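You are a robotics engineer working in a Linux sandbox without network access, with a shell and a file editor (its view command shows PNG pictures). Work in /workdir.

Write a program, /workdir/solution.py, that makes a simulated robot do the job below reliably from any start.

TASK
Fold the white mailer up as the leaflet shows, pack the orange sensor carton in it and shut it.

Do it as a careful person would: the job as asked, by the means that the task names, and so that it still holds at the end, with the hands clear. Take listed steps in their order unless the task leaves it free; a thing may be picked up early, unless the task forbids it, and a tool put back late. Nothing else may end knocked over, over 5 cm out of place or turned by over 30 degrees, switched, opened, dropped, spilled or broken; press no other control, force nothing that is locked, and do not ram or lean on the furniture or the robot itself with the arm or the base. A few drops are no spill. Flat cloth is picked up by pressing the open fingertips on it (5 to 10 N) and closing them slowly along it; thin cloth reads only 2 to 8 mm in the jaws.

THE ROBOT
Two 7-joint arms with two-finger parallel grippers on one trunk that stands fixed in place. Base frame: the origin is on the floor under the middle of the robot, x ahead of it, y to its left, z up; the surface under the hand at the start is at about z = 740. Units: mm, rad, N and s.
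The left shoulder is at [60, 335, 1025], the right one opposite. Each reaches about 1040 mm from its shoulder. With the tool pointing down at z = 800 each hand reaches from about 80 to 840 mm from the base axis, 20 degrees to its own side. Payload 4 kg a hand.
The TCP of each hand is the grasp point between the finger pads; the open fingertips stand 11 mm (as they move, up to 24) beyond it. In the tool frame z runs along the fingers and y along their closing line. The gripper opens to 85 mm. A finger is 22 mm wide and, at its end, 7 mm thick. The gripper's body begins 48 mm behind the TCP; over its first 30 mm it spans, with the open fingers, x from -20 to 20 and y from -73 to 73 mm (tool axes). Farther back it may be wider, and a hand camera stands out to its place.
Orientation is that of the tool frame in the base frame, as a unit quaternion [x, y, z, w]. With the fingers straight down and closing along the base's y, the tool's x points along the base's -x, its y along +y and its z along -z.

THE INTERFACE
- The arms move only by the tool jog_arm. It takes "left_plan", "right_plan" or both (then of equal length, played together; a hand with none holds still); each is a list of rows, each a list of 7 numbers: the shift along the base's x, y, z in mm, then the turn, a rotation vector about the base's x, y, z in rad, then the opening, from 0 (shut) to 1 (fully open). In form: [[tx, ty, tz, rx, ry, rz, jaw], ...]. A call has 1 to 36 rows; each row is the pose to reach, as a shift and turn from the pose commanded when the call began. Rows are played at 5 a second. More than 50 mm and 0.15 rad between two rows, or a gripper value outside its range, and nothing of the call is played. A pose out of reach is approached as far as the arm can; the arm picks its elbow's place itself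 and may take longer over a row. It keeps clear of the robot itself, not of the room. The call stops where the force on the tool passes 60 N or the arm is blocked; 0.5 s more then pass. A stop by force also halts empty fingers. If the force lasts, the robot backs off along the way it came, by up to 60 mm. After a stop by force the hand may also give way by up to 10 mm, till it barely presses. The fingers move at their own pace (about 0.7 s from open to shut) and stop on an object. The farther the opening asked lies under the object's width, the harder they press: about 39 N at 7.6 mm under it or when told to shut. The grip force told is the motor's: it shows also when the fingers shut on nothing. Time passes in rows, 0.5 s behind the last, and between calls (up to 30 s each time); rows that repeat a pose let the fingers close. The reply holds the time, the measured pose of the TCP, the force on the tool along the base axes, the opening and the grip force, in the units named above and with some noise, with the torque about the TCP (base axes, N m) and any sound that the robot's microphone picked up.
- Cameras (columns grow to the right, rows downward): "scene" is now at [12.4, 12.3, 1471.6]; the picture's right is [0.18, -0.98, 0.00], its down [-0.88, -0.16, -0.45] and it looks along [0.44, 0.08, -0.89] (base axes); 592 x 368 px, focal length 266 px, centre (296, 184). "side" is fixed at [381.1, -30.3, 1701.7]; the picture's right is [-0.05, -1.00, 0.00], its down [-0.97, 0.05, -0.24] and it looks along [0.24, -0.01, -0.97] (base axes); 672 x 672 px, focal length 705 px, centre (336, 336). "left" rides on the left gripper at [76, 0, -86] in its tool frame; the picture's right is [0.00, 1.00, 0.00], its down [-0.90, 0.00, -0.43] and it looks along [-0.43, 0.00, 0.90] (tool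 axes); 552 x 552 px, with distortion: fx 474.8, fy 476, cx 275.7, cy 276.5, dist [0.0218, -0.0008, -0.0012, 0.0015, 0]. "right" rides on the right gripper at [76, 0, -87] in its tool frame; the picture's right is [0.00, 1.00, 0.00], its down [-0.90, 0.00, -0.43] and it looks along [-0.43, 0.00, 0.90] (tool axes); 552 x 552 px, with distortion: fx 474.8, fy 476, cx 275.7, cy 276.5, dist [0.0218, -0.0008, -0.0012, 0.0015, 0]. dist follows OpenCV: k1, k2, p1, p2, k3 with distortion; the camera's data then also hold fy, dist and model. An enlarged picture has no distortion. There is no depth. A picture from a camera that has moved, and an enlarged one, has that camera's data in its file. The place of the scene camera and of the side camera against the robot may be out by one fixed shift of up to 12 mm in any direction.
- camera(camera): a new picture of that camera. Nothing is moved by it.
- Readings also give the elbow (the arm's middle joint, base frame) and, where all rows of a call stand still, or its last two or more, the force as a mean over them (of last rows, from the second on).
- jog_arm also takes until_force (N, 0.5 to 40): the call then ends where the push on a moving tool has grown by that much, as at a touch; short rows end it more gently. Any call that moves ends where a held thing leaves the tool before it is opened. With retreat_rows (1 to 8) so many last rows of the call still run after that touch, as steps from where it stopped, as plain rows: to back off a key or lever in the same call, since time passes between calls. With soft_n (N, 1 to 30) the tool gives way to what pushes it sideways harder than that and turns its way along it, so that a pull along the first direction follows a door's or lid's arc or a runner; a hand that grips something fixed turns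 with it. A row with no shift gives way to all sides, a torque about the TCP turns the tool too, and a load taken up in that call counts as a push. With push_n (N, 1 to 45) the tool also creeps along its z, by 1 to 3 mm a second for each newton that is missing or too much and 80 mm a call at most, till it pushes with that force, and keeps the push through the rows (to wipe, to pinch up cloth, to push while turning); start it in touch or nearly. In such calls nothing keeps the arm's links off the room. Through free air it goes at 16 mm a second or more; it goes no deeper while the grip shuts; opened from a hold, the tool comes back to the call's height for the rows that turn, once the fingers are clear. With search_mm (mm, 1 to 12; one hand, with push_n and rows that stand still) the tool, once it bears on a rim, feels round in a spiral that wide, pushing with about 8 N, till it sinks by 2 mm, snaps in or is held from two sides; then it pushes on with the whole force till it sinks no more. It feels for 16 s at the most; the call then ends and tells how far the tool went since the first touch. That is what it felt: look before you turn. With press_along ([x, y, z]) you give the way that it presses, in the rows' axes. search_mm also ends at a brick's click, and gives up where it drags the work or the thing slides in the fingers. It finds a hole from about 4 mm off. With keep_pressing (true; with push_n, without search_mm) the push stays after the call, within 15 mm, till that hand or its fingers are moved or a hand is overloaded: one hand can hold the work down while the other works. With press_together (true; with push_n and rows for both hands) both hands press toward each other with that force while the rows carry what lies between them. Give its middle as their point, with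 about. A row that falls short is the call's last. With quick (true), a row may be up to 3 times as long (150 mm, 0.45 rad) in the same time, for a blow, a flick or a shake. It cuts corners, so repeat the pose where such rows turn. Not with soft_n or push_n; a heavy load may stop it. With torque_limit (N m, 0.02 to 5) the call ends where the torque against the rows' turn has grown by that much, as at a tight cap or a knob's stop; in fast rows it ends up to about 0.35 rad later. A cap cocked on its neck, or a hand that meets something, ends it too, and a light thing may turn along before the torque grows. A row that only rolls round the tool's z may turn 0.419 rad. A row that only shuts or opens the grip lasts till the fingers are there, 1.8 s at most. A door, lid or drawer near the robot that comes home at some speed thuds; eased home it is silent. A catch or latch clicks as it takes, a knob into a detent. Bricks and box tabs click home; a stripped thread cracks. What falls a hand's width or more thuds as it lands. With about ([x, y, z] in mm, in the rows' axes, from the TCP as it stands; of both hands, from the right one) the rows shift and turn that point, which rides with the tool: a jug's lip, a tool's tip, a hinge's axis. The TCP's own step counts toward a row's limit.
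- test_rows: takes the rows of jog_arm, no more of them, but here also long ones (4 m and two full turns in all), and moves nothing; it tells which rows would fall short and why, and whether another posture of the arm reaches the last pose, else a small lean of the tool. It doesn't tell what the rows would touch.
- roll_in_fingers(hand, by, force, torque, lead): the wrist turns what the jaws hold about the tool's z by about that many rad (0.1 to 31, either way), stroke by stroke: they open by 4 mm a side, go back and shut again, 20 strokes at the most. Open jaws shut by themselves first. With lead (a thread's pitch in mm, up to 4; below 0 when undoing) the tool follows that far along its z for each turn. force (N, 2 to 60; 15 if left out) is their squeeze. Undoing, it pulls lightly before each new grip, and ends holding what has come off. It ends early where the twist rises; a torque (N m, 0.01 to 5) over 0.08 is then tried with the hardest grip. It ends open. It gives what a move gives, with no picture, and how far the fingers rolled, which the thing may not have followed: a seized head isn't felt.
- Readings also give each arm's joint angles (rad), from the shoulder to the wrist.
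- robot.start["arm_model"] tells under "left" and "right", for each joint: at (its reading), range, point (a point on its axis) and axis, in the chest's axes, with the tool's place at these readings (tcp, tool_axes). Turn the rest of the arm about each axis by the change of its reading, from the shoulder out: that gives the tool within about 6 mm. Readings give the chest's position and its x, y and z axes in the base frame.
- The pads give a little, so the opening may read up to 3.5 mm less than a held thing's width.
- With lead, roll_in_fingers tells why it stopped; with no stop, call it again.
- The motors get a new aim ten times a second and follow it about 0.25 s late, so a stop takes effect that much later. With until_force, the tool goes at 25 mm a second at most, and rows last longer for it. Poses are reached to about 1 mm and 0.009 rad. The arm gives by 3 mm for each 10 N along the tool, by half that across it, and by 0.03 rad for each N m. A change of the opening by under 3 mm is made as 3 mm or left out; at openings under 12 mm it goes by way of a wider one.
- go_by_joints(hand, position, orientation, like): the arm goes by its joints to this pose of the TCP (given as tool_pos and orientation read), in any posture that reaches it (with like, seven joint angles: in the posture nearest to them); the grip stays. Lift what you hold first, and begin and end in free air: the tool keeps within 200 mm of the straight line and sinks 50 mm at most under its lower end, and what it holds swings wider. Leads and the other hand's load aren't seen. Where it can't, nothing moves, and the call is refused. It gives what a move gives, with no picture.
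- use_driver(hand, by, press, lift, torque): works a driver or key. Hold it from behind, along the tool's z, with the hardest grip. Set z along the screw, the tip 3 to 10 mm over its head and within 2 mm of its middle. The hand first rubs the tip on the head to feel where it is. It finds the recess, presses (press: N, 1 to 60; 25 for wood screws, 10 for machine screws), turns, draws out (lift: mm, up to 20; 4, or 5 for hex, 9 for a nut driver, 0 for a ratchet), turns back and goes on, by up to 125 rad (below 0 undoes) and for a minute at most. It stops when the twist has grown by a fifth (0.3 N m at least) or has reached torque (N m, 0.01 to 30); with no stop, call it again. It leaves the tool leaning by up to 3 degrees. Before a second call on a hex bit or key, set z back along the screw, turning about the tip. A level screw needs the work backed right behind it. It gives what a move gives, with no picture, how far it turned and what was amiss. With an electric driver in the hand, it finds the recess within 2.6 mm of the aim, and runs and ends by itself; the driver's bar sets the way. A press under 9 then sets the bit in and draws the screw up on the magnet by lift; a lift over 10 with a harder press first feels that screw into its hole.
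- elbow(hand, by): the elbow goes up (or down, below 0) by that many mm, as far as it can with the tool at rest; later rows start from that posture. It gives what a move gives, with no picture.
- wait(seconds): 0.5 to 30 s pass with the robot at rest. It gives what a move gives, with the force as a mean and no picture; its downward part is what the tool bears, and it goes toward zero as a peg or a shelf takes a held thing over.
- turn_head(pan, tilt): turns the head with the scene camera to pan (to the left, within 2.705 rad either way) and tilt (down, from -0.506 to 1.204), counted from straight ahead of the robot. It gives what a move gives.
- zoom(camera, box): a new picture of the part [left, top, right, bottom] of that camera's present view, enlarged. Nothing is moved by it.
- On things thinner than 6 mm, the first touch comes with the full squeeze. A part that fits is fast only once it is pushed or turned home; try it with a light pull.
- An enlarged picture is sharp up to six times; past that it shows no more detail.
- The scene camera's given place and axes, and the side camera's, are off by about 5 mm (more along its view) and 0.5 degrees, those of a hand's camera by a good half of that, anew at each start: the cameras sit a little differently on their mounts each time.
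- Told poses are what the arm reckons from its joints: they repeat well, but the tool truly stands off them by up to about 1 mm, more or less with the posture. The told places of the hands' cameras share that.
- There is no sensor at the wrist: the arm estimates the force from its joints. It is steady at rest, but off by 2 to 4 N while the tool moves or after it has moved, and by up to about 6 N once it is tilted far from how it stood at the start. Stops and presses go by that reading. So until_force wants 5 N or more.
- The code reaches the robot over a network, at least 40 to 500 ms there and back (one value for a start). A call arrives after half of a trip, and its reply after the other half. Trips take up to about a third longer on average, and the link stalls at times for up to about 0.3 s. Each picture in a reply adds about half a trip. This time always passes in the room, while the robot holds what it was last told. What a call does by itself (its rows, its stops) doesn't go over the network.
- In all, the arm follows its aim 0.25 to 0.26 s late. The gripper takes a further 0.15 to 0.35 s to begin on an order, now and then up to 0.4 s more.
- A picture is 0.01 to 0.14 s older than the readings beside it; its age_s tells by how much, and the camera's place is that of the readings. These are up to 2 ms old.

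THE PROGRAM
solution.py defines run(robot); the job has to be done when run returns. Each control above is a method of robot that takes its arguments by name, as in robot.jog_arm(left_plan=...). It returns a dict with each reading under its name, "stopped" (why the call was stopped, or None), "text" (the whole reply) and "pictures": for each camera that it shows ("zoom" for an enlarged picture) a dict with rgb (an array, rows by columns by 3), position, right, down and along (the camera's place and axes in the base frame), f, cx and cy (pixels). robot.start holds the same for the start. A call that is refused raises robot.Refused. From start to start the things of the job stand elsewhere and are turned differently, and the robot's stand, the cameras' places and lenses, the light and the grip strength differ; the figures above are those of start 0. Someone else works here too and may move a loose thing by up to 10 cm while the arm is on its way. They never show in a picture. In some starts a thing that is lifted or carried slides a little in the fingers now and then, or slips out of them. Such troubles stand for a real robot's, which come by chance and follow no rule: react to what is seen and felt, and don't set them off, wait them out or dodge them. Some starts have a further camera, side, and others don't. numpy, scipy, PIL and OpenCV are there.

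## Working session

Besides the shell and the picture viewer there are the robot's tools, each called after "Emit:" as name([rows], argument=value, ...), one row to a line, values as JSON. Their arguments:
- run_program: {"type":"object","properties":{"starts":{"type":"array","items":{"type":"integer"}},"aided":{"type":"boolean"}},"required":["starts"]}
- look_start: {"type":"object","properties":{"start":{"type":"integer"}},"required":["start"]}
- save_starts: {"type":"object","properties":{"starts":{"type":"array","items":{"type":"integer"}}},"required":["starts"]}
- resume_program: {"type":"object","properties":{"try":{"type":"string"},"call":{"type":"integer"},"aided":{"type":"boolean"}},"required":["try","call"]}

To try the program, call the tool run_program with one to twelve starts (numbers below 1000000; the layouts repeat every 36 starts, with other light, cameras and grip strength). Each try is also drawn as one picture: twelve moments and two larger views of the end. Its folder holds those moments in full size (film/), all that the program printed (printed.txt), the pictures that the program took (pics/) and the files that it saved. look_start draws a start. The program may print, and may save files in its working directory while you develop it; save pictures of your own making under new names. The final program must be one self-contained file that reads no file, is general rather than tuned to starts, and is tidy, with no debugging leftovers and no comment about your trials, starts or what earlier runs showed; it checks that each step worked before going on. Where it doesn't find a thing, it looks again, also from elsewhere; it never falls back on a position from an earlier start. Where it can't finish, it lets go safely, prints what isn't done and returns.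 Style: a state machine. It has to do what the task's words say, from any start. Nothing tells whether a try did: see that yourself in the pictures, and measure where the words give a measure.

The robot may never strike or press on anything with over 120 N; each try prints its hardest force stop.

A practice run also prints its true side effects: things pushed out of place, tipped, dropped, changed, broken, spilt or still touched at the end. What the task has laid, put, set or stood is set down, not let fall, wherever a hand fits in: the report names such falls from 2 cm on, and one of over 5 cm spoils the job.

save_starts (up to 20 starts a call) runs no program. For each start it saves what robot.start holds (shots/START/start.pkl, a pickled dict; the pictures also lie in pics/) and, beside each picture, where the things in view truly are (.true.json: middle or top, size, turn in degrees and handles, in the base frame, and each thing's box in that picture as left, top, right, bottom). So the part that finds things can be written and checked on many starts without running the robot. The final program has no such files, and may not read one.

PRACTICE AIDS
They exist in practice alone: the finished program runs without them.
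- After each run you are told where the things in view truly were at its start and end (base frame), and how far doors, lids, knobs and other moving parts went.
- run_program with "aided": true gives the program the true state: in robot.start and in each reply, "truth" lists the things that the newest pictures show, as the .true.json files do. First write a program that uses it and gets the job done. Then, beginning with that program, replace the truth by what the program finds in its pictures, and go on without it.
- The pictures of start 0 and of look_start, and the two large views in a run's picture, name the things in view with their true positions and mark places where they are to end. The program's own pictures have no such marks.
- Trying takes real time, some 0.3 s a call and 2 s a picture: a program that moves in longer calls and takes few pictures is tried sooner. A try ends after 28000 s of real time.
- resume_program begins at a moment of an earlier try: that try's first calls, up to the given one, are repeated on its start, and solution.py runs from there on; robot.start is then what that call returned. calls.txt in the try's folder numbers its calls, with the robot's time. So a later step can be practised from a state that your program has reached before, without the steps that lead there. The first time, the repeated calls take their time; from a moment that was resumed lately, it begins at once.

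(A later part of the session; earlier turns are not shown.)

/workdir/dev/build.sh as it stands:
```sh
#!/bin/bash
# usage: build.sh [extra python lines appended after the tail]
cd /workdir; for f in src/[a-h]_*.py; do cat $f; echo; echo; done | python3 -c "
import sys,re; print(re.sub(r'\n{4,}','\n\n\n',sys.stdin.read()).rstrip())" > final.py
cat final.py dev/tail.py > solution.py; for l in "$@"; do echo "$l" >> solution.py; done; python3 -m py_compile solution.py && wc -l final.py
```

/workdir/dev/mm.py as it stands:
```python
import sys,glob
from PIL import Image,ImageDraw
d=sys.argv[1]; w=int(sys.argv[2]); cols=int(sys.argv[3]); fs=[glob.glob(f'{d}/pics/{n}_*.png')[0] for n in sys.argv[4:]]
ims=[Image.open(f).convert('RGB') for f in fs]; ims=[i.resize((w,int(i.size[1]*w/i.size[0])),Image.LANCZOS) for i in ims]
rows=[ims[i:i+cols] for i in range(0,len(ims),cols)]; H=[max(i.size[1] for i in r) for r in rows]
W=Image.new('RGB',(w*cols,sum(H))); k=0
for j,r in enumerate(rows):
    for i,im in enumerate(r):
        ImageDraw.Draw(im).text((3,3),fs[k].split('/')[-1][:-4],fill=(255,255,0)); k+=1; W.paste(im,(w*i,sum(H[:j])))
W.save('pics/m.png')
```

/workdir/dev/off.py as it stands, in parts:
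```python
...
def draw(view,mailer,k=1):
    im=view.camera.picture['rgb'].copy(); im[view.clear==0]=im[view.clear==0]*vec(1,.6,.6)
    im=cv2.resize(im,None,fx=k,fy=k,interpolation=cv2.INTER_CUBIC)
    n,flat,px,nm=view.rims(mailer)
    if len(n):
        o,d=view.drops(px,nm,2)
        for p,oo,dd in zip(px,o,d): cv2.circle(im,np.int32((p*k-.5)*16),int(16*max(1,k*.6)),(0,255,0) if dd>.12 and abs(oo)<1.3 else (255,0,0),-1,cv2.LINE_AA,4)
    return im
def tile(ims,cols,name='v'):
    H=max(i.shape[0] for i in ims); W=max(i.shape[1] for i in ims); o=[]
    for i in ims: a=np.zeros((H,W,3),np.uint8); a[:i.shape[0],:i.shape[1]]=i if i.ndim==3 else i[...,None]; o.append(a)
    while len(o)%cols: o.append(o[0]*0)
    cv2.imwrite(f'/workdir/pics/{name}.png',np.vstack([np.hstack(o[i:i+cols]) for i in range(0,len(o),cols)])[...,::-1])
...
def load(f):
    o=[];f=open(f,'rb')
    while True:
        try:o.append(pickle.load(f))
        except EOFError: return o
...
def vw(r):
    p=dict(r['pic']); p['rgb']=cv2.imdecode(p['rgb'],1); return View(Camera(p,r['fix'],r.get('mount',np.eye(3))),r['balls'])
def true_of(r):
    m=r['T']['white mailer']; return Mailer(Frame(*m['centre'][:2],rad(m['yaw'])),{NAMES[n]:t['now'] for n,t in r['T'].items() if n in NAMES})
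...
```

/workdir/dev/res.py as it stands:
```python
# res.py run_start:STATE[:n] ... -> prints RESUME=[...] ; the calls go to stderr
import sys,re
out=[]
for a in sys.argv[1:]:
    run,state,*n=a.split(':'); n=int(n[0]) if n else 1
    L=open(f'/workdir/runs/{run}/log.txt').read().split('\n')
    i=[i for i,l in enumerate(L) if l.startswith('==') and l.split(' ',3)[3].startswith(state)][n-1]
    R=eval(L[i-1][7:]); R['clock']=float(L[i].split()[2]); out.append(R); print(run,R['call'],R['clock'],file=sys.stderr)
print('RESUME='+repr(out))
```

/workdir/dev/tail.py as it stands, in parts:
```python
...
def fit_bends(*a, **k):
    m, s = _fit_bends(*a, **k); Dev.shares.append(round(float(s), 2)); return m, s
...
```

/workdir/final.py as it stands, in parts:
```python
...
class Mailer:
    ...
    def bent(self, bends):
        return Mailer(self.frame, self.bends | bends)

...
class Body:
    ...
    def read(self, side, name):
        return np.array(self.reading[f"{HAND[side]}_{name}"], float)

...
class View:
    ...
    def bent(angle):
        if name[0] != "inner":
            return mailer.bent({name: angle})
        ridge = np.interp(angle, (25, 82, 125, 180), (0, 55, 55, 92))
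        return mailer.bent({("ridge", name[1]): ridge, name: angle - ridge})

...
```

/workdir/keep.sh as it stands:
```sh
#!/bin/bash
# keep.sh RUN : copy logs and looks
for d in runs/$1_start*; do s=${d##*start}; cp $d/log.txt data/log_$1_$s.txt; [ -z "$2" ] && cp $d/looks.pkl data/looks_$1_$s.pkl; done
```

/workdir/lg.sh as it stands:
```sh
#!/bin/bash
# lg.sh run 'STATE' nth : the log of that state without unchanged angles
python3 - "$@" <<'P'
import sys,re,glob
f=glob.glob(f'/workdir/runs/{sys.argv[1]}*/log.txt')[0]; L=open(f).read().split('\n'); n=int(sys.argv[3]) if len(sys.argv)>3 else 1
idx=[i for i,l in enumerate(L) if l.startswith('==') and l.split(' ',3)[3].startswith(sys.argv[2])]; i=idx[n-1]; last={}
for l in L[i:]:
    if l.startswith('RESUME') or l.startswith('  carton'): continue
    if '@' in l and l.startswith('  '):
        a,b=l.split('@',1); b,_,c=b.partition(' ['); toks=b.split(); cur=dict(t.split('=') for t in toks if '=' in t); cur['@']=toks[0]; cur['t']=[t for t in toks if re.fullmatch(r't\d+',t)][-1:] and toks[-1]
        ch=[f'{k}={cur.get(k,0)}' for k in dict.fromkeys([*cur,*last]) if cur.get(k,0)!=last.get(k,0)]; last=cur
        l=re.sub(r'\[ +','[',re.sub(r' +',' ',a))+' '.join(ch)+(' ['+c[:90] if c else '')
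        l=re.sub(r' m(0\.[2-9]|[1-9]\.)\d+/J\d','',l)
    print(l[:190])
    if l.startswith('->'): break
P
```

```bash
cd /workdir && cat dev/off.py | head -60; python3 - <<'P'
exec(open('dev/off.py').read())
R=load('data/looks_062_149.pkl'); print([(r['kind'],r['call']) for r in R])
r=R[1]; v=vw(r); t=true_of(r); t=t.bent({('outer',1):43}); print({k:round(x) for k,x in t.bends.items()})
t2,s=fit_bends(v,t,(6,4,3,2),5); print(s,{k:round(x) for k,x in t2.bends.items()})
t3,s=fit_bends(v,t.bent({'back':87,'lid':2}),(6,4,3,2),5); print(s)
tile([draw(v,t2,1),draw(v,t3,1)],2)
P
```

```text
import pickle,glob,os,time
for f in sorted(glob.glob('/workdir/src/[a-h]_*.py')): exec(compile(open(f).read(),f,'exec'))
np.set_printoptions(precision=2,suppress=True,linewidth=170)
def mkarms(model): return {s:Arm(model[HAND[s]],vec(0,0,1024.9),np.eye(3)) for s in SIDES}
def shot_balls(arms,sh,only=None):
    return np.concatenate([arms[s].balls(np.array(sh['q'][HAND[s]]),Pose(*sh['pose'][HAND[s]],sh['w'][HAND[s]])) for s in SIDES])
def draw(view,mailer,k=1):
    im=view.camera.picture['rgb'].copy(); im[view.clear==0]=im[view.clear==0]*vec(1,.6,.6)
    im=cv2.resize(im,None,fx=k,fy=k,interpolation=cv2.INTER_CUBIC)
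    n,flat,px,nm=view.rims(mailer)
    if len(n):
        o,d=view.drops(px,nm,2)
        for p,oo,dd in zip(px,o,d): cv2.circle(im,np.int32((p*k-.5)*16),int(16*max(1,k*.6)),(0,255,0) if dd>.12 and abs(oo)<1.3 else (255,0,0),-1,cv2.LINE_AA,4)
    return im
def tile(ims,cols,name='v'):
    H=max(i.shape[0] for i in ims); W=max(i.shape[1] for i in ims); o=[]
    for i in ims: a=np.zeros((H,W,3),np.uint8); a[:i.shape[0],:i.shape[1]]=i if i.ndim==3 else i[...,None]; o.append(a)
    while len(o)%cols: o.append(o[0]*0)
    cv2.imwrite(f'/workdir/pics/{name}.png',np.vstack([np.hstack(o[i:i+cols]) for i in range(0,len(o),cols)])[...,::-1])
import json
def truth(s):
    T=json.load(open(glob.glob(f'/workdir/shots/{s}/pics/*scene.true.json')[0])); T=T if isinstance(T,list) else T['things']; return {t['name']:t for t in T}
def start_view(s,crop=False):
    st=pickle.load(open(f'/workdir/shots/{s}/start.pkl','rb')); arms=mkarms(st['arm_model'])
    balls=np.concatenate([arms[k].balls(np.array(st[HAND[k]+'_joint angles']),Pose(np.array(st[HAND[k]+'_tool_pos']),Rotation.from_quat(st[HAND[k]+'_orientation']).as_matrix(),85)) for k in SIDES])
    p=dict(st['pictures']['scene'])
    if crop:
        px=Camera(p).project(np.array([[150,0,740],[1050,0,740],[520,560,740],[520,-560,740.]])); l,t=np.maximum(px.min(0),0).astype(int); r,b=px.max(0).astype(int)
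        p['rgb']=cv2.resize(p['rgb'][t:b,l:r],None,fx=1.7,fy=1.7,interpolation=cv2.INTER_CUBIC); p['f']*=1.7; p['cx']=(p['cx']-l)*1.7; p['cy']=(p['cy']-t)*1.7
    return st,View(Camera(p),balls)
def mapim(view,t,things=(),k=1):
    g=table_grid(t.LOW,t.HIGH,t.CELL); im=np.stack([view.on_table(view.rgb[...,i].copy(),g) for i in range(3)],-1).clip(0,255).astype(np.uint8)
    im[np.abs(t.inside)<5]=(0,255,0); im[t.from_things==0]=(255,0,255); im[t.from_tall==0]=(160,0,0)
    for polys,col in things:
        for f in polys: cv2.polylines(im,[np.int32(((f[:,:2]-t.LOW)/t.CELL)[:,::-1]*16)],True,col,1,cv2.LINE_AA,4)
    return np.ascontiguousarray(im[250:25:-1,310:40:-1])
def load(f):
    o=[];f=open(f,'rb')
    while True:
        try:o.append(pickle.load(f))
        except EOFError: return o
NAMES = {"front wall": "front", "back wall": "back", "lid": "lid", "tuck flap": "tuck"}
for _s, _w in HAND.items():
    NAMES |= {f"{_w} {a}": (b, _s) for a, b in (("front ear", "front ear"), ("back ear", "back ear"), ("outer wall", "outer"), ("wall top", "ridge"), ("inner wall", "inner"), ("lid wing", "wing"))}
def short(n): return n[:2] if isinstance(n, str) else "LR"[n[1] > 0] + "".join(w[0] for w in n[0].split())
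def vw(r):
    p=dict(r['pic']); p['rgb']=cv2.imdecode(p['rgb'],1); return View(Camera(p,r['fix'],r.get('mount',np.eye(3))),r['balls'])
def true_of(r):
    m=r['T']['white mailer']; return Mailer(Frame(*m['centre'][:2],rad(m['yaw'])),{NAMES[n]:t['now'] for n,t in r['T'].items() if n in NAMES})
def prior_of(r): return Mailer(Frame(*r['place']),r['bends'])
[('mailer', 280), ('glance', 283), ('glance', 286), ('mailer', 317), ('glance', 320), ('glance', 323), ('mailer', 344)]
{'floor': 0, 'front': 86, 'back': 74, 'lid': 5, 'tuck': -1, ('front ear', -1): 93, ('back ear', -1): 91, ('outer', -1): 48, ('ridge', -1): 1, ('inner', -1): 26, ('wing', -1): 0, ('front ear', 1): 93, ('back ear', 1): 95, ('outer', 1): 43, ('ridge', 1): 1, ('inner', 1): 32, ('wing', 1): 8}
0.940677966101695 {'floor': 0, 'front': 85, 'back': 74, 'lid': 4, 'tuck': -1, ('front ear', -1): 93, ('back ear', -1): 91, ('outer', -1): 46, ('ridge', -1): 2, ('inner', -1): 26, ('wing', -1): 0, ('front ear', 1): 93, ('back ear', 1): 94, ('outer', 1): 43, ('ridge', 1): 1, ('inner', 1): 32, ('wing', 1): 8}
0.7440944881889764
```

View /workdir/pics/v.png

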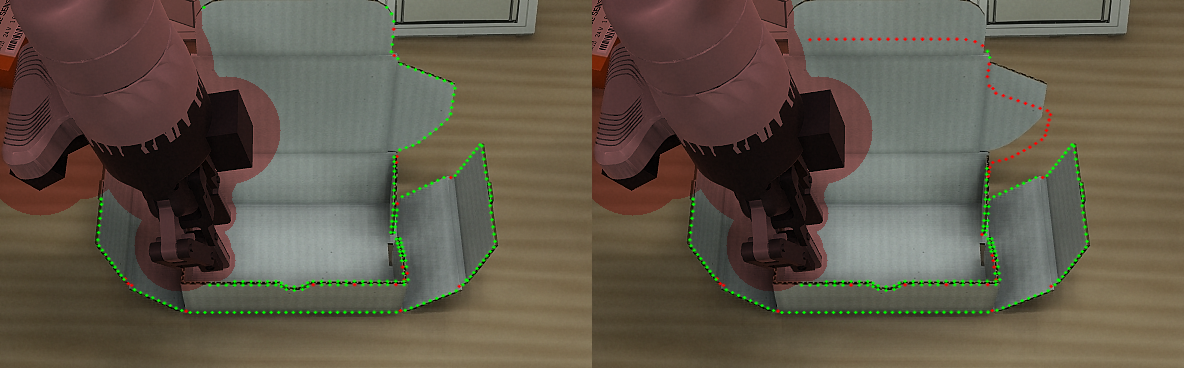

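```bash
cd /workdir && python3 dev/mm.py data/r060/060_start149 440 3 201 234 263 268 271 292 297 300 321; grep -n "" data/r060/060_start149/calls.txt | awk '{print $1,$2,$4}' | sed -n '168,262p' | sed 's/^[0-9]*://' | tr '\n' ';'; ./lg.sh 061_start149 "RAISE_SIDE 1" | cut -c1-170
```

```text
168 371.6 jog_arm;169 372.5 jog_arm;170 372.7 zoom;171 374.4 jog_arm;172 375.6 jog_arm;173 375.6 zoom;174 380.7 jog_arm;175 384.1 jog_arm;176 385.6 jog_arm;177 389.1 jog_arm;178 390.8 jog_arm;179 392.9 jog_arm;180 396.4 jog_arm;181 401.9 jog_arm;182 406.9 jog_arm;183 408.6 jog_arm;184 410.9 jog_arm;185 414.4 jog_arm;186 416.6 jog_arm;187 417.3 jog_arm;188 418.9 jog_arm;189 419.8 jog_arm;190 423.5 jog_arm;191 425.2 jog_arm;192 426.8 jog_arm;193 431.9 jog_arm;194 433.1 jog_arm;195 433.1 zoom;196 436.4 zoom;197 442.3 jog_arm;198 443.4 jog_arm;199 443.5 zoom;200 445.2 jog_arm;201 446.4 jog_arm;202 446.4 zoom;203 451.5 jog_arm;204 455.0 jog_arm;205 456.5 jog_arm;206 460.0 jog_arm;207 461.7 jog_arm;208 463.6 jog_arm;209 467.2 jog_arm;210 472.6 jog_arm;211 477.5 jog_arm;212 479.3 jog_arm;213 480.8 jog_arm;214 484.3 jog_arm;215 486.0 jog_arm;216 487.4 jog_arm;217 490.9 jog_arm;218 493.3 jog_arm;219 495.6 jog_arm;220 500.7 jog_arm;221 501.7 jog_arm;222 501.8 zoom;223 504.8 zoom;224 511.4 jog_arm;225 512.4 jog_arm;226 512.4 zoom;227 514.1 jog_arm;228 515.2 jog_arm;229 515.3 zoom;230 519.3 jog_arm;231 520.6 jog_arm;232 521.6 jog_arm;233 523.4 jog_arm;234 524.2 jog_arm;235 524.9 jog_arm;236 525.7 jog_arm;237 526.4 jog_arm;238 530.4 jog_arm;239 531.5 wait;240 532.8 jog_arm;241 536.5 jog_arm;242 540.5 jog_arm;243 544.7 jog_arm;244 548.2 wait;245 550.2 jog_arm;246 551.7 jog_arm;247 556.8 jog_arm;248 557.7 jog_arm;249 557.8 zoom;250 561.1 zoom;251 567.0 jog_arm;252 568.1 jog_arm;253 568.2 zoom;254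 569.8 jog_arm;255 571.0 jog_arm;256 571.0 zoom;257 575.0 jog_arm;258 576.2 jog_arm;259 577.2 jog_arm;260 578.4 jog_arm;261 579.1 jog_arm;262 579.9 jog_arm;== 210 464 RAISE_SIDE 1
 211 473 L(-0 3 3|0.0) R(2 1 1|30.1) l[-55 -34 107] fr=85 ba=88 li=5 Lfe=93 Lbe=90 Rfe=93 Rbe=90 @=432,-20,-90.0 t=t0
 212 474 L(0 1 1|0.0) R(1 0 0|30.1) l[-21 -36 91] 
  glance err -0.6,-0.8,0.0 {} share 0.96 views 1 cpu 0.1
 214 476 L(-1 -1 4|0.0) R(1 1 0|30.1) l[-22 -10 5] 
 215 477 L(-6 5 27|0.0) R(1 1 0|30.1) l[-22 -10 4] 
  glance err -0.7,-0.8,0.0 {} share 0.98 views 1 cpu 0.1
 217 481 L(-5 5 27|0.0) R(2 -2 2|32.8) r[220 -3 70] 
 218 483 L(-6 5 27|0.0) R(2 -0 1|32.8) r[219 -3 8] 
 219 484 L(-6 5 27|0.0) R(1 1 2|32.8) r[219 -3 0] 
 220 486 L(-6 6 27|0.0) R(2 -12 0|30.7) r[214 -2 0] @=433,-19,-90.0
 221 486 L(-6 6 27|0.0) R(2 -12 0|30.7) r[214 -2 0] 
 222 487 L(-6 6 27|0.0) R(2 -12 0|30.7) r[214 -2 0] 
 223 488 L(-6 6 27|0.0) R(2 -11 -0|30.7) r[214 -2 2] 
 224 489 L(-6 6 27|0.0) R(2 -11 -1|30.7) r[213 -2 5] Rr=2 Ri=2
 225 493 L(-5 5 27|0.0) R(1 -4 1|30.7) r[157 -2 53] Ro=2 Rr=10 Ri=83
 226 494 L(-6 6 27|0.0) R(1 -3 1|30.7) 
 227 495 L(-6 6 27|0.0) R(2 1 -0|31.2) r[157 -3 72] Ri=42 Ro=0 Rr=0
 228 499 L(-5 5 27|0.0) R(1 1 1|78.4) r[175 -15 86] 
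 229 502 L(-5 5 27|0.0) R(2 -3 1|2.9) r[150 -15 22] Ro=6 Rr=9 Ri=75
 230 507 L(-3 2 28|0.0) R(2 -3 -8|2.9) r[89 -15 81] m0.14/J7 Lfe=92 Lo=2 Ro=90 Rr=-2 @=434,-21,-90.0 t=t2 Ri=0
 231 510 L(-3 2 28|0.0) R(3 -3 -9|2.9) 
 232 512 L(-3 3 27|0.0) R(2 -0 -0|44.0) r[134 -15 122] m0.18/J7 Ri=25 @=434,-22,-90.0 t=t0 Lo=0 Rr=0
== 232 512 WITHDRAW
 233 514 L(0 0 -2|0.0) R(1 0 -0|44.0) l[-34 -27 86] Ro=48 @=433,-21,-90.0
 234 519 L(-1 -2 -1|30.1) R(1 2 -0|30.1) l[-388 -12 260] r[360 -12 264] 
 235 520 L(1 -0 -0|30.1) R(2 1 0|30.1) l[-419 -10 275] r[380 -11 277] 
== 235 520 INSPECT
  mailer err -0.7,-0.2,0.2 {} share 0.93,0.93 views 1 cpu 1.7
->  RAISE_SIDE 1 @433,-20,-89.8 fr=84 ba=89 li=3 tu=2 Lfe=92 Lbe=90 Rfe=93 Rbe=90 Ro=47 Rr=2 Ri=25 
```

View /workdir/pics/m.png

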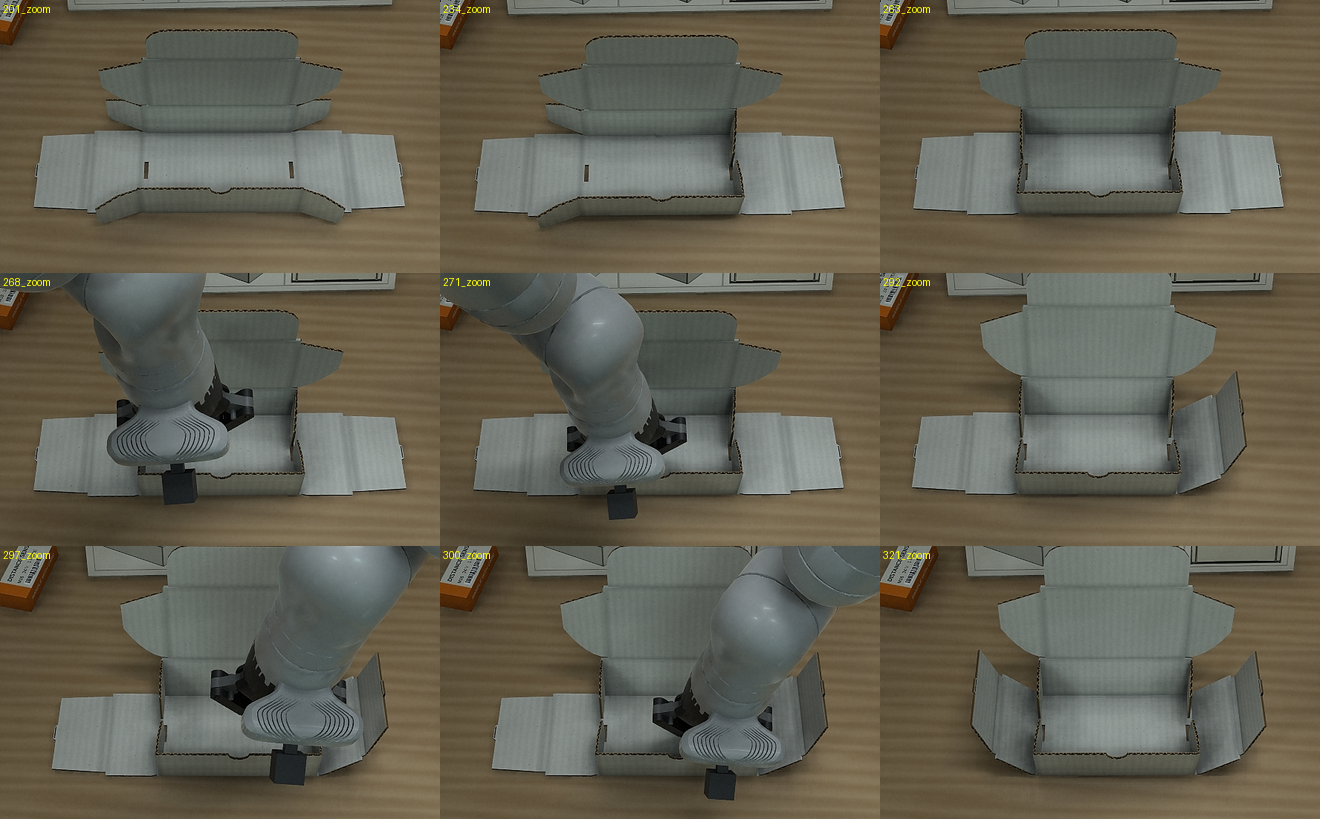

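```bash
cd /workdir && R=$(python3 dev/res.py "061_start149:RAISE_SIDE 1"); dev/build.sh "$R" 'RESUME[0].update(inspect=True, call=223)' 'STOP="RAISE_SIDE -1"' 'MOST_TRIES=2'
```

```text
1914 final.py061_start149 210 464.0
```

Emit:
resume_program(try="runs/060_start149", call=223, aided=true)

```text
start 149: the program ran to its end; ended at 562 s after 31 calls; force stops 0; side effects: none; picture: runs/063_start149/film.png
truly, at the start (base frame, mm): white mailer middle [431.0, -139.0, 741.0], turned -50.0 degrees; orange sensor carton middle [469.0, 178.0, 754.0], turned -24.0 degrees; white mailer inside top [434.0, -137.0, 743.0], turned -50.0 degrees; white mailer front wall middle [371.0, -190.0, 741.0], turned to 0.0 degrees (shut 90.0, open 0.0); white mailer left lid wing middle [489.0, 36.0, 741.0], turned to 0.0 degrees (shut 90.0, open 0.0); white mailer right front ear middle [441.0, -271.0, 741.0], turned to -0.0 degrees (shut 90.0, open 0.0); white mailer right outer wall middle [506.0, -228.0, 741.0], turned to -0.0 degrees (shut 90.0, open 0.0); white mailer left back ear middle [422.0, -7.0, 741.0], turned to 0.0 degrees (shut 90.0, open 0.0); white mailer right wall top middle [526.0, -251.0, 741.0], turned to -0.0 degrees (shut 90.0, open 0.0); white mailer back wall middle [492.0, -88.0, 741.0], turned to -0.0 degrees (shut 90.0, open 0.0); white mailer left front ear middle [303.0, -107.0, 741.0], turned to -0.0 degrees (shut 90.0, open 0.0); white mailer right back ear middle [560.0, -171.0, 741.0], turned to 0.0 degrees (shut 90.0, open 0.0); white mailer right inner wall middle [545.0, -274.0, 741.0], turned to -0.0 degrees (shut 90.0, open 0.0); white mailer left outer wall middle [357.0, -50.0, 741.0], turned to -0.0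 degrees (shut 90.0, open 0.0); white mailer left inner wall middle [317.0, -4.0, 741.0], turned to -0.0 degrees (shut 90.0, open 0.0); white mailer left wall top middle [337.0, -27.0, 741.0], turned to -0.0 degrees (shut 90.0, open 0.0)
truly, at the end (base frame, mm): white mailer middle [435.0, -19.0, 741.0], turned -90.0 degrees; orange sensor carton middle [666.0, 247.0, 754.0], turned -14.0 degrees; white mailer inside top [439.0, -19.0, 743.0], turned -90.0 degrees; blue plug middle [464.0, -390.0, 746.0], turned -90.0 degrees; blue plug middle [488.0, -433.0, 746.0], turned -90.0 degrees; blue patch lead middle [362.0, -413.0, 742.0]; green plug middle [464.0, -476.0, 746.0], turned -90.0 degrees; green patch lead middle [363.0, -499.0, 742.0]; green plug middle [488.0, -519.0, 746.0], turned -90.0 degrees; white mailer right inner wall middle [434.0, -158.0, 810.0], turned to 33.6 degrees (shut 90.0, open 0.0); yellow plug middle [464.0, -562.0, 746.0], turned -90.0 degrees; white mailer right lid wing middle [506.0, -116.0, 845.0], turned to 6.8 degrees (shut 90.0, open 0.0); yellow patch lead middle [363.0, -585.0, 742.0]; white mailer right wall top middle [434.0, -150.0, 782.0], turned to 1.3 degrees (shut 90.0, open 0.0); yellow plug middle [488.0, -605.0, 746.0], turned -90.0 degrees; white mailer left inner wall middle [436.0, 158.0, 742.0], turned to 0.5 degrees (shut 90.0, open 0.0)
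truly, parts that move: white mailer front wall turns from 90 (shut) to 0 (open) degrees: 0 at the start, 0 to 151.7 on the way, 86 at the end; white mailer left lid wing turns from 90 (shut) to 0 (open) degrees: 0 at the start, 0 to 0.5 on the way, 0.4 at the end; white mailer right front ear turns from 90 (shut) to 0 (open) degrees: -0 at the start, -40.8 to 172 on the way, 92.9 at the end; white mailer right outer wall turns from 90 (shut) to 0 (open) degrees: -0 at the start, -0.1 to 87.6 on the way, 43 at the end; white mailer left back ear turns from 90 (shut) to 0 (open) degrees: 0 at the start, -52 to 172 on the way, 90.7 at the end; white mailer right wall top turns from 90 (shut) to 0 (open) degrees: -0 at the start, -3.7 to 8.3 on the way, 1.3 at the end; white mailer back wall turns from 90 (shut) to 0 (open) degrees: -0 at the start, -0.1 to 154.5 on the way, 74.8 at the end; white mailer left front ear turns from 90 (shut) to 0 (open) degrees: -0 at the start, -40.8 to 172 on the way, 93.3 at the end
t=559 RAISE_SIDE -1 {} @435,-19,-90.0 fr=86 ba=75 li=5 Lfe=93 Lbe=91 Rfe=93 Rbe=95 Ro=43 Ri=34 Rw=7
```

```bash
cd /workdir && ./keep.sh 063; ./lg.sh 063_start149 "RAISE_SIDE 1" | cut -c1-170
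```

```text
== 227 505 RAISE_SIDE 1
 228 512 L(-1 -1 -0|0.0) R(2 1 0|30.1) l[-57 -34 109] fr=86 ba=90 li=6 Lfe=93 Lbe=91 Rfe=93 Rbe=95 @=433,-19,-90.0 t=t0
 229 513 L(1 0 1|0.0) R(2 0 0|30.1) l[-23 -37 93] 
  glance err -0.7,-0.8,0.0 {} share 0.98 views 1 cpu 0.1
 231 515 L(-1 2 5|0.0) R(2 1 0|30.1) l[-22 -10 5] 
 232 516 L(-7 7 30|0.0) R(2 0 0|30.1) l[-22 -9 4] 
  glance err -0.7,-0.6,0.1 {} share 0.96 views 1 cpu 0.1
 234 520 L(-6 6 27|0.0) R(1 -1 1|32.8) r[220 -3 71] 
 235 522 L(-6 6 28|0.0) R(0 -1 2|32.8) r[220 -3 8] @=434,-19,-90.0
 236 522 L(-6 6 27|0.0) R(1 0 2|32.8) r[219 -3 -1] 
 237 524 L(-6 6 28|0.0) R(1 -12 1|32.0) r[215 -3 0] 
 238 525 L(-6 7 27|0.0) R(1 -12 1|32.0) r[215 -3 0] 
 239 526 L(-6 7 27|0.0) R(1 -12 1|32.0) r[215 -3 0] 
 240 527 L(-6 7 27|0.0) R(1 -11 -1|32.0) r[214 -3 3] 
 241 528 L(-6 7 27|0.0) R(1 -11 -2|32.0) r[214 -3 5] 
 242 531 L(-6 7 28|0.0) R(1 -2 4|32.0) r[158 -3 54] Rr=6 Ri=89
 243 532 L(-6 7 28|0.0) R(1 -2 2|32.0) Rr=8 Ri=88
 244 534 L(-6 6 27|0.0) R(1 0 -0|32.0) r[157 -3 71] Ri=45 Rr=0
 245 538 L(-6 7 27|0.0) R(1 1 1|78.4) r[175 -15 87] 
 246 542 L(-6 6 27|0.0) R(-2 -6 3|3.2) r[150 -15 21] Ro=5 Rr=8 Ri=77
 247 546 L(-2 16 29|0.0) R(0 -35 6|3.2) r[109 -12 83] m0.17/J7 Lo=5 Ro=58 Ri=28 @=437,-10,-90.0 t=t4 Rr=0
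 248 549 L(-1 8 27|0.0) R(2 -1 -7|3.2) ba=75 li=5 Ro=88 Rr=-4 Ri=6 Rw=7 @=436,-16,-90.0 t=t0 Lo=0
 249 551 L(-2 3 28|0.0) R(1 -0 -1|44.0) r[135 -15 122] Ro=43 Ri=34 @=436,-20,-90.0 Rr=0
== 249 551 WITHDRAW
 250 553 L(-0 -1 0|0.0) R(1 -1 -1|44.0) l[-34 -27 85] @=435,-19,-90.0
 251 558 L(0 -0 1|30.1) R(2 2 1|30.1) l[-387 -12 260] r[360 -13 264] 
 252 559 L(-1 -2 -1|30.1) R(2 2 0|30.1) l[-418 -11 276] r[381 -13 277] 
== 252 559 INSPECT
  mailer err -0.5,-1.1,-0.3 {ba:(88,75),Rr:(9,1),Ri:(27,34)} share 0.72,0.72,0.73 views 1 cpu 3.1
->  RAISE_SIDE 1 @434,-18,-90.3 fr=86 ba=88 li=3 Lfe=93 Lbe=91 Lw=2 Rfe=93 Rbe=96 Ro=42 Rr=9 Ri=27 
```

```bash
cd /workdir && python3 - <<'P'
import glob,re
rows=[]
for f in sorted(glob.glob('data/log_05[3-7]_*')+glob.glob('data/log_061*')):
    L=open(f).read().split('\n')
    for i,l in enumerate(L):
        if l.startswith('==') and 'RAISE_SIDE' in l:
            side=l.split()[-1]; S='R' if side=='1' else 'L'
            j=next(k for k in range(i,len(L)) if L[k].startswith('->') or k==len(L)-1)
            seg=[x for x in L[i:j] if '@' in x and '|' in x]
            g=lambda x,n:(lambda m:int(m[1]) if m else 0)(re.search(r' '+n+r'=(-?\d+)',x))
            arc=[x for x in seg if g(x,S+'o')>55]
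            if not arc: continue
            x=arc[0]; F=re.search(S+r'\((\S+) (\S+) (\S+)\|',x)
            rows.append((g(seg[3],'ba')+g(seg[3],'li'),g(seg[3],'ba'),g(seg[3],'li'),f[9:-4],S,F[2],g(x,S+'o'),g(seg[-1],'ba'),g(seg[-1],S+'w'),g(seg[-1],S+'i')))
rows.sort(reverse=True)
from collections import Counter
print(Counter(r[0] for r in rows)); print(Counter(r[2] for r in rows))
for r in rows[:24]: print(r)
print([r for r in rows if r[1]-r[7]>2 or abs(r[8])>1])
P
```

```text
Counter({94: 27, 96: 20, 95: 20, 93: 14, 86: 4, 88: 3, 97: 2, 92: 2, 84: 2})
Counter({8: 41, 7: 38, 9: 4, 6: 3, 5: 2, 2: 2, 15: 2, 12: 2})
(97, 89, 8, '057_126', 'R', '-4', 90, 88, 0, 24)
(97, 89, 8, '055_73', 'R', '-1', 87, 82, 0, 29)
(96, 89, 7, '057_138', 'R', '-1', 89, 88, 0, 25)
(96, 89, 7, '056_115', 'R', '-2', 89, 88, 0, 24)
(96, 89, 7, '055_79', 'R', '-3', 88, 88, 0, 24)
(96, 88, 8, '057_134', 'R', '-2', 89, 88, 0, 26)
(96, 88, 8, '057_134', 'L', '1', 89, 88, 0, 26)
(96, 88, 8, '057_132', 'R', '-3', 89, 88, 0, 25)
(96, 88, 8, '057_132', 'L', '2', 90, 88, 0, 24)
(96, 88, 8, '057_126', 'L', '4', 89, 88, 0, 24)
(96, 88, 8, '057_119', 'R', '-2', 90, 88, 0, 25)
(96, 88, 8, '057_119', 'L', '1', 88, 88, 0, 27)
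(96, 88, 8, '057_118', 'R', '-4', 90, 88, 0, 25)
(96, 88, 8, '057_118', 'L', '3', 89, 88, 0, 23)
(96, 88, 8, '057_110', 'R', '-3', 90, 88, 0, 26)
(96, 88, 8, '057_110', 'L', '3', 89, 88, 0, 24)
(96, 88, 8, '055_81', 'R', '-1', 89, 88, 0, 23)
(96, 88, 8, '055_81', 'L', '3', 87, 88, 0, 25)
(96, 88, 8, '054_70', 'R', '-1', 89, 88, 0, 24)
(96, 88, 8, '054_70', 'L', '2', 89, 88, 0, 24)
(96, 88, 8, '054_42', 'R', '-0', 88, 88, 0, 26)
(96, 88, 8, '054_42', 'L', '2', 90, 88, 0, 24)
(95, 88, 7, '057_139', 'R', '-3', 90, 88, 0, 24)
(95, 88, 7, '057_139', 'L', '2', 88, 88, 0, 25)
[(97, 89, 8, '055_73', 'R', '-1', 87, 82, 0, 29), (93, 85, 8, '056_132', 'L', '2', 88, 70, 0, 25)]
```

```bash
cd /workdir && ./lg.sh 061_start149 "SWING" | cut -c1-170; ./lg.sh 057_start134 "SWING" | cut -c1-170;  ./lg.sh 057_start134 "CREASE 1" | cut -c1-170; ./lg.sh 057_start134 "FOLD_EARS 1" | cut -c1-170
```

```text
== 96 185 SWING
 97 190 L(1 2 0|73.6) R(2 1 1|30.1) l[-170 0 73] fr=51 tu=47 @=381,-21,-120.0 t=t0
  glance err 0.2,-1.1,-0.4 {} share 1.00 views 1 cpu 0.1
 99 192 L(2 -0 7|73.6) R(1 1 1|30.1) l[-170 1 8] 
 100 193 L(-2 1 29|76.8) R(1 1 1|30.1) l[-170 1 8] 
  glance err 0.0,-1.0,-0.4 {} share 0.99 views 1 cpu 0.1
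 102 197 L(-3 2 30|76.5) R(-0 -0 2|70.1) r[0 225 86] 
 103 201 L(-3 2 30|76.5) R(2 -1 2|2.9) r[0 207 21] tu=90
 104 209 L(-3 2 30|76.5) R(7 -3 5|3.2) r[0 -89 95] m-0.01/J7 ba=139 li=19 tu=-46 Lbe=-4 @=381,-21,-121.0 ["right hand out of reach, approached as far as the arm can: row 
 105 215 L(-3 2 30|76.5) R(6 -2 4|2.9) ba=141 li=16 Lbe=-10 @=380,-21,-121.0
 106 218 L(-3 2 30|76.5) R(0 0 4|3.2) r[0 63 176] ba=82 li=7 @=381,-21,-120.0 tu=0 Lbe=0
 107 220 L(-3 2 30|76.5) R(0 -0 0|49.9) r[0 63 226] ba=81 li=6
== 107 220 WITHDRAW
 108 221 L(1 -1 -2|73.3) R(0 -0 -0|49.9) l[-194 0 51]  ['stopped in row 4 (left hand): the held thing left the tool; the commanded pose is now the
 109 222 L(2 1 -2|73.3) R(-0 -0 -0|49.9) l[-210 2 93] 
 110 226 L(1 -1 1|29.6) R(1 -0 0|30.1) l[-382 -178 276] r[307 227 276] 
== 110 226 INSPECT
  mailer err -0.1,-1.2,-0.4 {} share 0.98,0.98 views 1 cpu 2.9
->  SWING @380,-20,-120.4 fr=50 ba=81 li=5 tu=2 
== 94 182 SWING
 95 189 L(-2 0 -2|74.5) R(1 0 -0|29.9) l[-170 0 74] fr=51 tu=49 @=419,21,-89.0 t=t0
  glance err 0.3,-0.4,-0.4 {} share 1.00 views 1 cpu 0.1
 97 191 L(-2 0 7|74.8) R(1 0 -0|29.9) l[-170 0 8] 
 98 193 L(-4 0 28|77.5) R(1 0 -1|29.9) l[-170 0 8] 
  glance err 0.2,-0.5,-0.4 {} share 0.99 views 1 cpu 0.1
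 100 197 L(-5 0 30|77.5) R(0 -0 -0|70.0) r[1 224 87] 
 101 201 L(-4 0 30|77.5) R(1 -0 2|3.1) r[-1 205 21] tu=90 @=417,21,-90.0
 102 208 L(-4 -0 30|77.5) R(4 3 2|3.1) r[-2 -94 86] ba=139 li=24 tu=-52 Lbe=-4 @=418,21,-90.0
 103 215 L(-4 -0 30|77.5) R(3 3 1|3.1) ba=141 li=22 tu=-51 Lbe=-10
 104 218 L(-5 -0 29|77.5) R(1 1 4|3.1) r[-1 64 175] ba=78 li=10 tu=2 Lbe=0
 105 220 L(-5 -0 30|77.5) R(0 -2 0|49.6) r[0 65 226] li=9 tu=-2
== 105 220 WITHDRAW
 106 221 L(-0 -1 -4|73.4) R(1 -1 -0|49.6) l[-194 0 53]  ['stopped in row 4 (left hand): the held thing left the tool; the commanded pose is now the
 107 222 L(-2 -0 -0|73.4) R(0 -1 -0|49.6) l[-210 0 93] 
 108 227 L(-1 1 1|29.6) R(0 0 -1|29.6) l[-378 5 276] r[421 -3 276] 
== 108 227 INSPECT
  mailer err 0.5,-0.5,0.3 {} share 0.98,0.77 views 1 cpu 3.5
->  SWING @418,21,-89.7 fr=50 ba=78 li=9 tu=-2 
== 110 227 CREASE 1
 111 236 L(-0 -0 -2|74.5) R(1 -0 -1|29.6) l[-170 0 73] fr=51 ba=78 li=9 tu=-2 @=418,21,-90.0 t=t0
  glance err 0.5,-0.4,0.3 {} share 0.97 views 1 cpu 0.1
 113 238 L(-3 -2 5|74.8) R(1 -0 -1|29.6) l[-171 0 8] 
 114 240 L(-4 -2 29|77.9) R(1 -0 -1|29.6) l[-171 0 8] 
  glance err 0.4,-0.4,0.3 {} share 0.97 views 1 cpu 0.1
 116 244 L(-4 -2 29|77.9) R(1 -1 -1|0.0) r[28 126 222] m0.16/J6 
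 117 246 L(-4 -2 29|77.9) R(1 -0 -1|0.0) r[28 126 32] 
 118 250 L(-4 -2 29|77.9) R(2 -1 0|0.0) r[28 33 32] ba=133
 119 252 L(-4 -2 29|77.9) R(6 -3 17|0.0) r[28 28 26] ba=143 Lbe=-11 Rbe=-11
 120 264 L(-4 -2 29|77.9) R(4 -2 10|0.0) ba=150 Lbe=-36 Rbe=-36 @=417,21,-90.0
 121 265 L(-4 -2 29|77.9) R(1 0 -2|0.0) r[28 63 43] ba=91 Lbe=-17 Rbe=-17
 122 268 L(-4 -2 29|77.9) R(0 -0 -1|0.0) r[27 126 221] m0.16/J6 ba=90
== 122 268 WITHDRAW
 123 270 L(-1 -2 -2|73.4) R(1 -0 -1|0.0) l[-195 0 53]  ['stopped in row 4 (left hand): the held thing left the tool; the commanded pose is now the
 124 271 L(-1 1 -1|73.4) R(1 -0 -0|0.0) l[-211 0 93] 
 125 275 L(-2 -1 -2|30.3) R(1 0 -1|29.9) l[-379 5 276] r[421 0 276] 
== 125 275 INSPECT
  mailer err 0.5,0.5,0.3 {} share 0.97,0.97 views 1 cpu 5.4
->  CREASE 1 @417,21,-89.7 fr=50 ba=90 li=8 Lbe=-17 Rbe=-17 
== 149 342 FOLD_EARS 1
 150 355 L(-3 2 0|0.0) R(1 0 -1|29.6) l[-53 -32 108] fr=92 ba=90 li=9 tu=-2 Lfe=-25 Lbe=-17 Rfe=-25 Rbe=-17 @=420,21,-89.0 t=t0
 151 356 L(-3 0 1|0.0) R(1 0 -1|29.6) l[-21 -36 92] 
  glance err 0.3,0.1,0.0 {} share 0.96 views 1 cpu 0.1
 153 358 L(-2 -1 1|0.0) R(1 0 -1|29.6) l[-21 -11 5] 
 154 359 L(-6 4 27|0.0) R(1 0 -1|29.6) l[-21 -10 4] 
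  glance err 0.3,0.1,0.0 {} share 0.97 views 1 cpu 0.1
 156 365 L(-4 3 24|0.0) R(0 -2 -1|11.6) r[241 -78 133] 
 157 369 L(-4 3 24|0.0) R(-1 -2 0|11.6) r[150 -102 54] 
 158 370 L(-4 3 24|0.0) R(-1 -2 -0|31.6) r[114 -95 25] Rfe=-18
 159 374 L(-2 3 24|0.0) R(-1 -4 0|35.7) r[85 -45 29] m0.14/J7 fr=91 Rfe=102 @=422,21,-88.0
 160 376 L(-2 3 24|0.0) R(-0 -2 1|21.1) r[62 -43 30] m0.12/J7 fr=85 Rfe=145
 161 377 L(-2 3 24|0.0) R(2 -4 1|7.1) r[58 -48 30] m0.14/J7 fr=88 Rfe=172
 162 381 L(-2 3 24|0.0) R(-2 -1 0|32.3) r[150 -42 25] m0.18/J7 fr=84 Rfe=91
 163 386 L(-3 4 26|0.0) R(-1 -2 0|12.2) r[149 23 106] 
 164 392 L(-3 3 26|0.0) R(-0 -2 -0|12.2) r[151 90 104] 
 165 394 L(-3 3 25|0.0) R(-0 -2 1|12.2) r[151 102 55] 
 166 396 L(-3 3 26|0.0) R(-2 -0 -1|32.3) r[114 96 25] m0.17/J7 Rbe=-12
 167 399 L(-4 3 26|0.0) R(-0 -2 -0|34.7) r[85 45 29] m0.01/J7 ba=92 Rbe=102 @=421,20,-89.0
 168 401 L(-4 3 26|0.0) R(-0 -4 -0|21.1) r[63 44 29] m0.01/J7 ba=90 li=8 Rbe=144
 169 402 L(-4 3 26|0.0) R(1 -5 0|6.8) r[59 51 29] m0.02/J7 Rbe=172
 170 406 L(-4 2 25|0.0) R(1 -1 0|32.0) r[150 42 25] m0.02/J7 ba=88 Rbe=91
== 170 406 WITHDRAW
 171 409 L(-4 2 25|0.0) R(-1 -0 1|32.0) r[225 42 69] m0.12/J7 
 172 410 L(-3 -2 -2|0.0) R(-1 -1 1|32.0) l[-34 -27 88] tu=-3
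 173 416 L(0 -0 -1|29.9) R(1 -0 -0|29.2) l[-352 5 260] r[404 -5 257] 
 174 417 L(-2 -1 -1|29.9) R(1 -1 -0|29.2) l[-378 7 276] r[421 -8 276] 
== 174 417 INSPECT
  mailer err -0.4,-0.1,0.2 {} share 0.94,0.94 views 1 cpu 3.9
->  FOLD_EARS 1 @421,20,-88.8 fr=84 ba=87 li=7 tu=-2 Lfe=-25 Lbe=-17 Rfe=91 Rbe=91 
```

```bash
cd /workdir && ls && ls src dev && wc -l src/* && cmp final.py data/final_060.py; tail -5 solution.py
```

```text
__pycache__
data
dev
dry.py
final.py
geo.py
keep.sh
lay.py
lay2.py
lg.sh
mont.py
o1.txt
o2.txt
pics
rect.py
runs
shots
solution.py
src
start0
summ.py
t1.py
t10.py
t11.py
t12.py
t13.py
t14.py
t15.py
t16.py
t2.py
t3.py
t4.py
t5.py
t6.py
t7.py
t8.py
t9.py
v1.py
v2.py
v3.py
dev:
build.sh
coll.py
dry2.py
e1.py
e2.py
e3.py
e4.py
e5.py
ed.py
ev1.py
fake.py
kin.py
lib.py
mk.sh
mm.py
model.py
off.py
ops.py
ops_049.py
res.py
tail.py

src:
a_base.py
b_model.py
c_arm.py
e_vision.py
e_watch.py
f_stance.py
g_plan.py
h_job.py
  117 src/a_base.py
  138 src/b_model.py
  244 src/c_arm.py
  385 src/e_vision.py
   97 src/e_watch.py
  187 src/f_stance.py
  214 src/g_plan.py
  528 src/h_job.py
 1910 total
    Job.inspect = inspect
RESUME=[{'call': 210, 'fix': [-4.66371, 3.27597, -9.04675, -0.00316, -0.00161, -0.00717], 'hand': 1, 'hand_fix': [1.3909, 1.68938, -3.50958, -0.00203, 0.00228, -0.00304], 'clicks': 0, 'place': [431.315, -19.3557, 4.7127], 'bends': {'front': 84.9, 'back': 88.6, 'lid': 3.5, 'tuck': 2.5, ('front ear', -1): 91.8, ('back ear', -1): 89.6, ('wing', -1): 1.3, ('front ear', 1): 93.4, ('back ear', 1): 89.5, ('wing', 1): 0.9}, 'carton': [665.218, 247.369, 6.144], 'packed': False, 'stations': [[385.0, -20.0, -2.0944], [430.0, -20.0, -1.5708]], 'flap': 'front', 'clock': 464.0}]
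RESUME[0].update(inspect=True, call=223)
STOP="RAISE_SIDE -1"
MOST_TRIES=2
```

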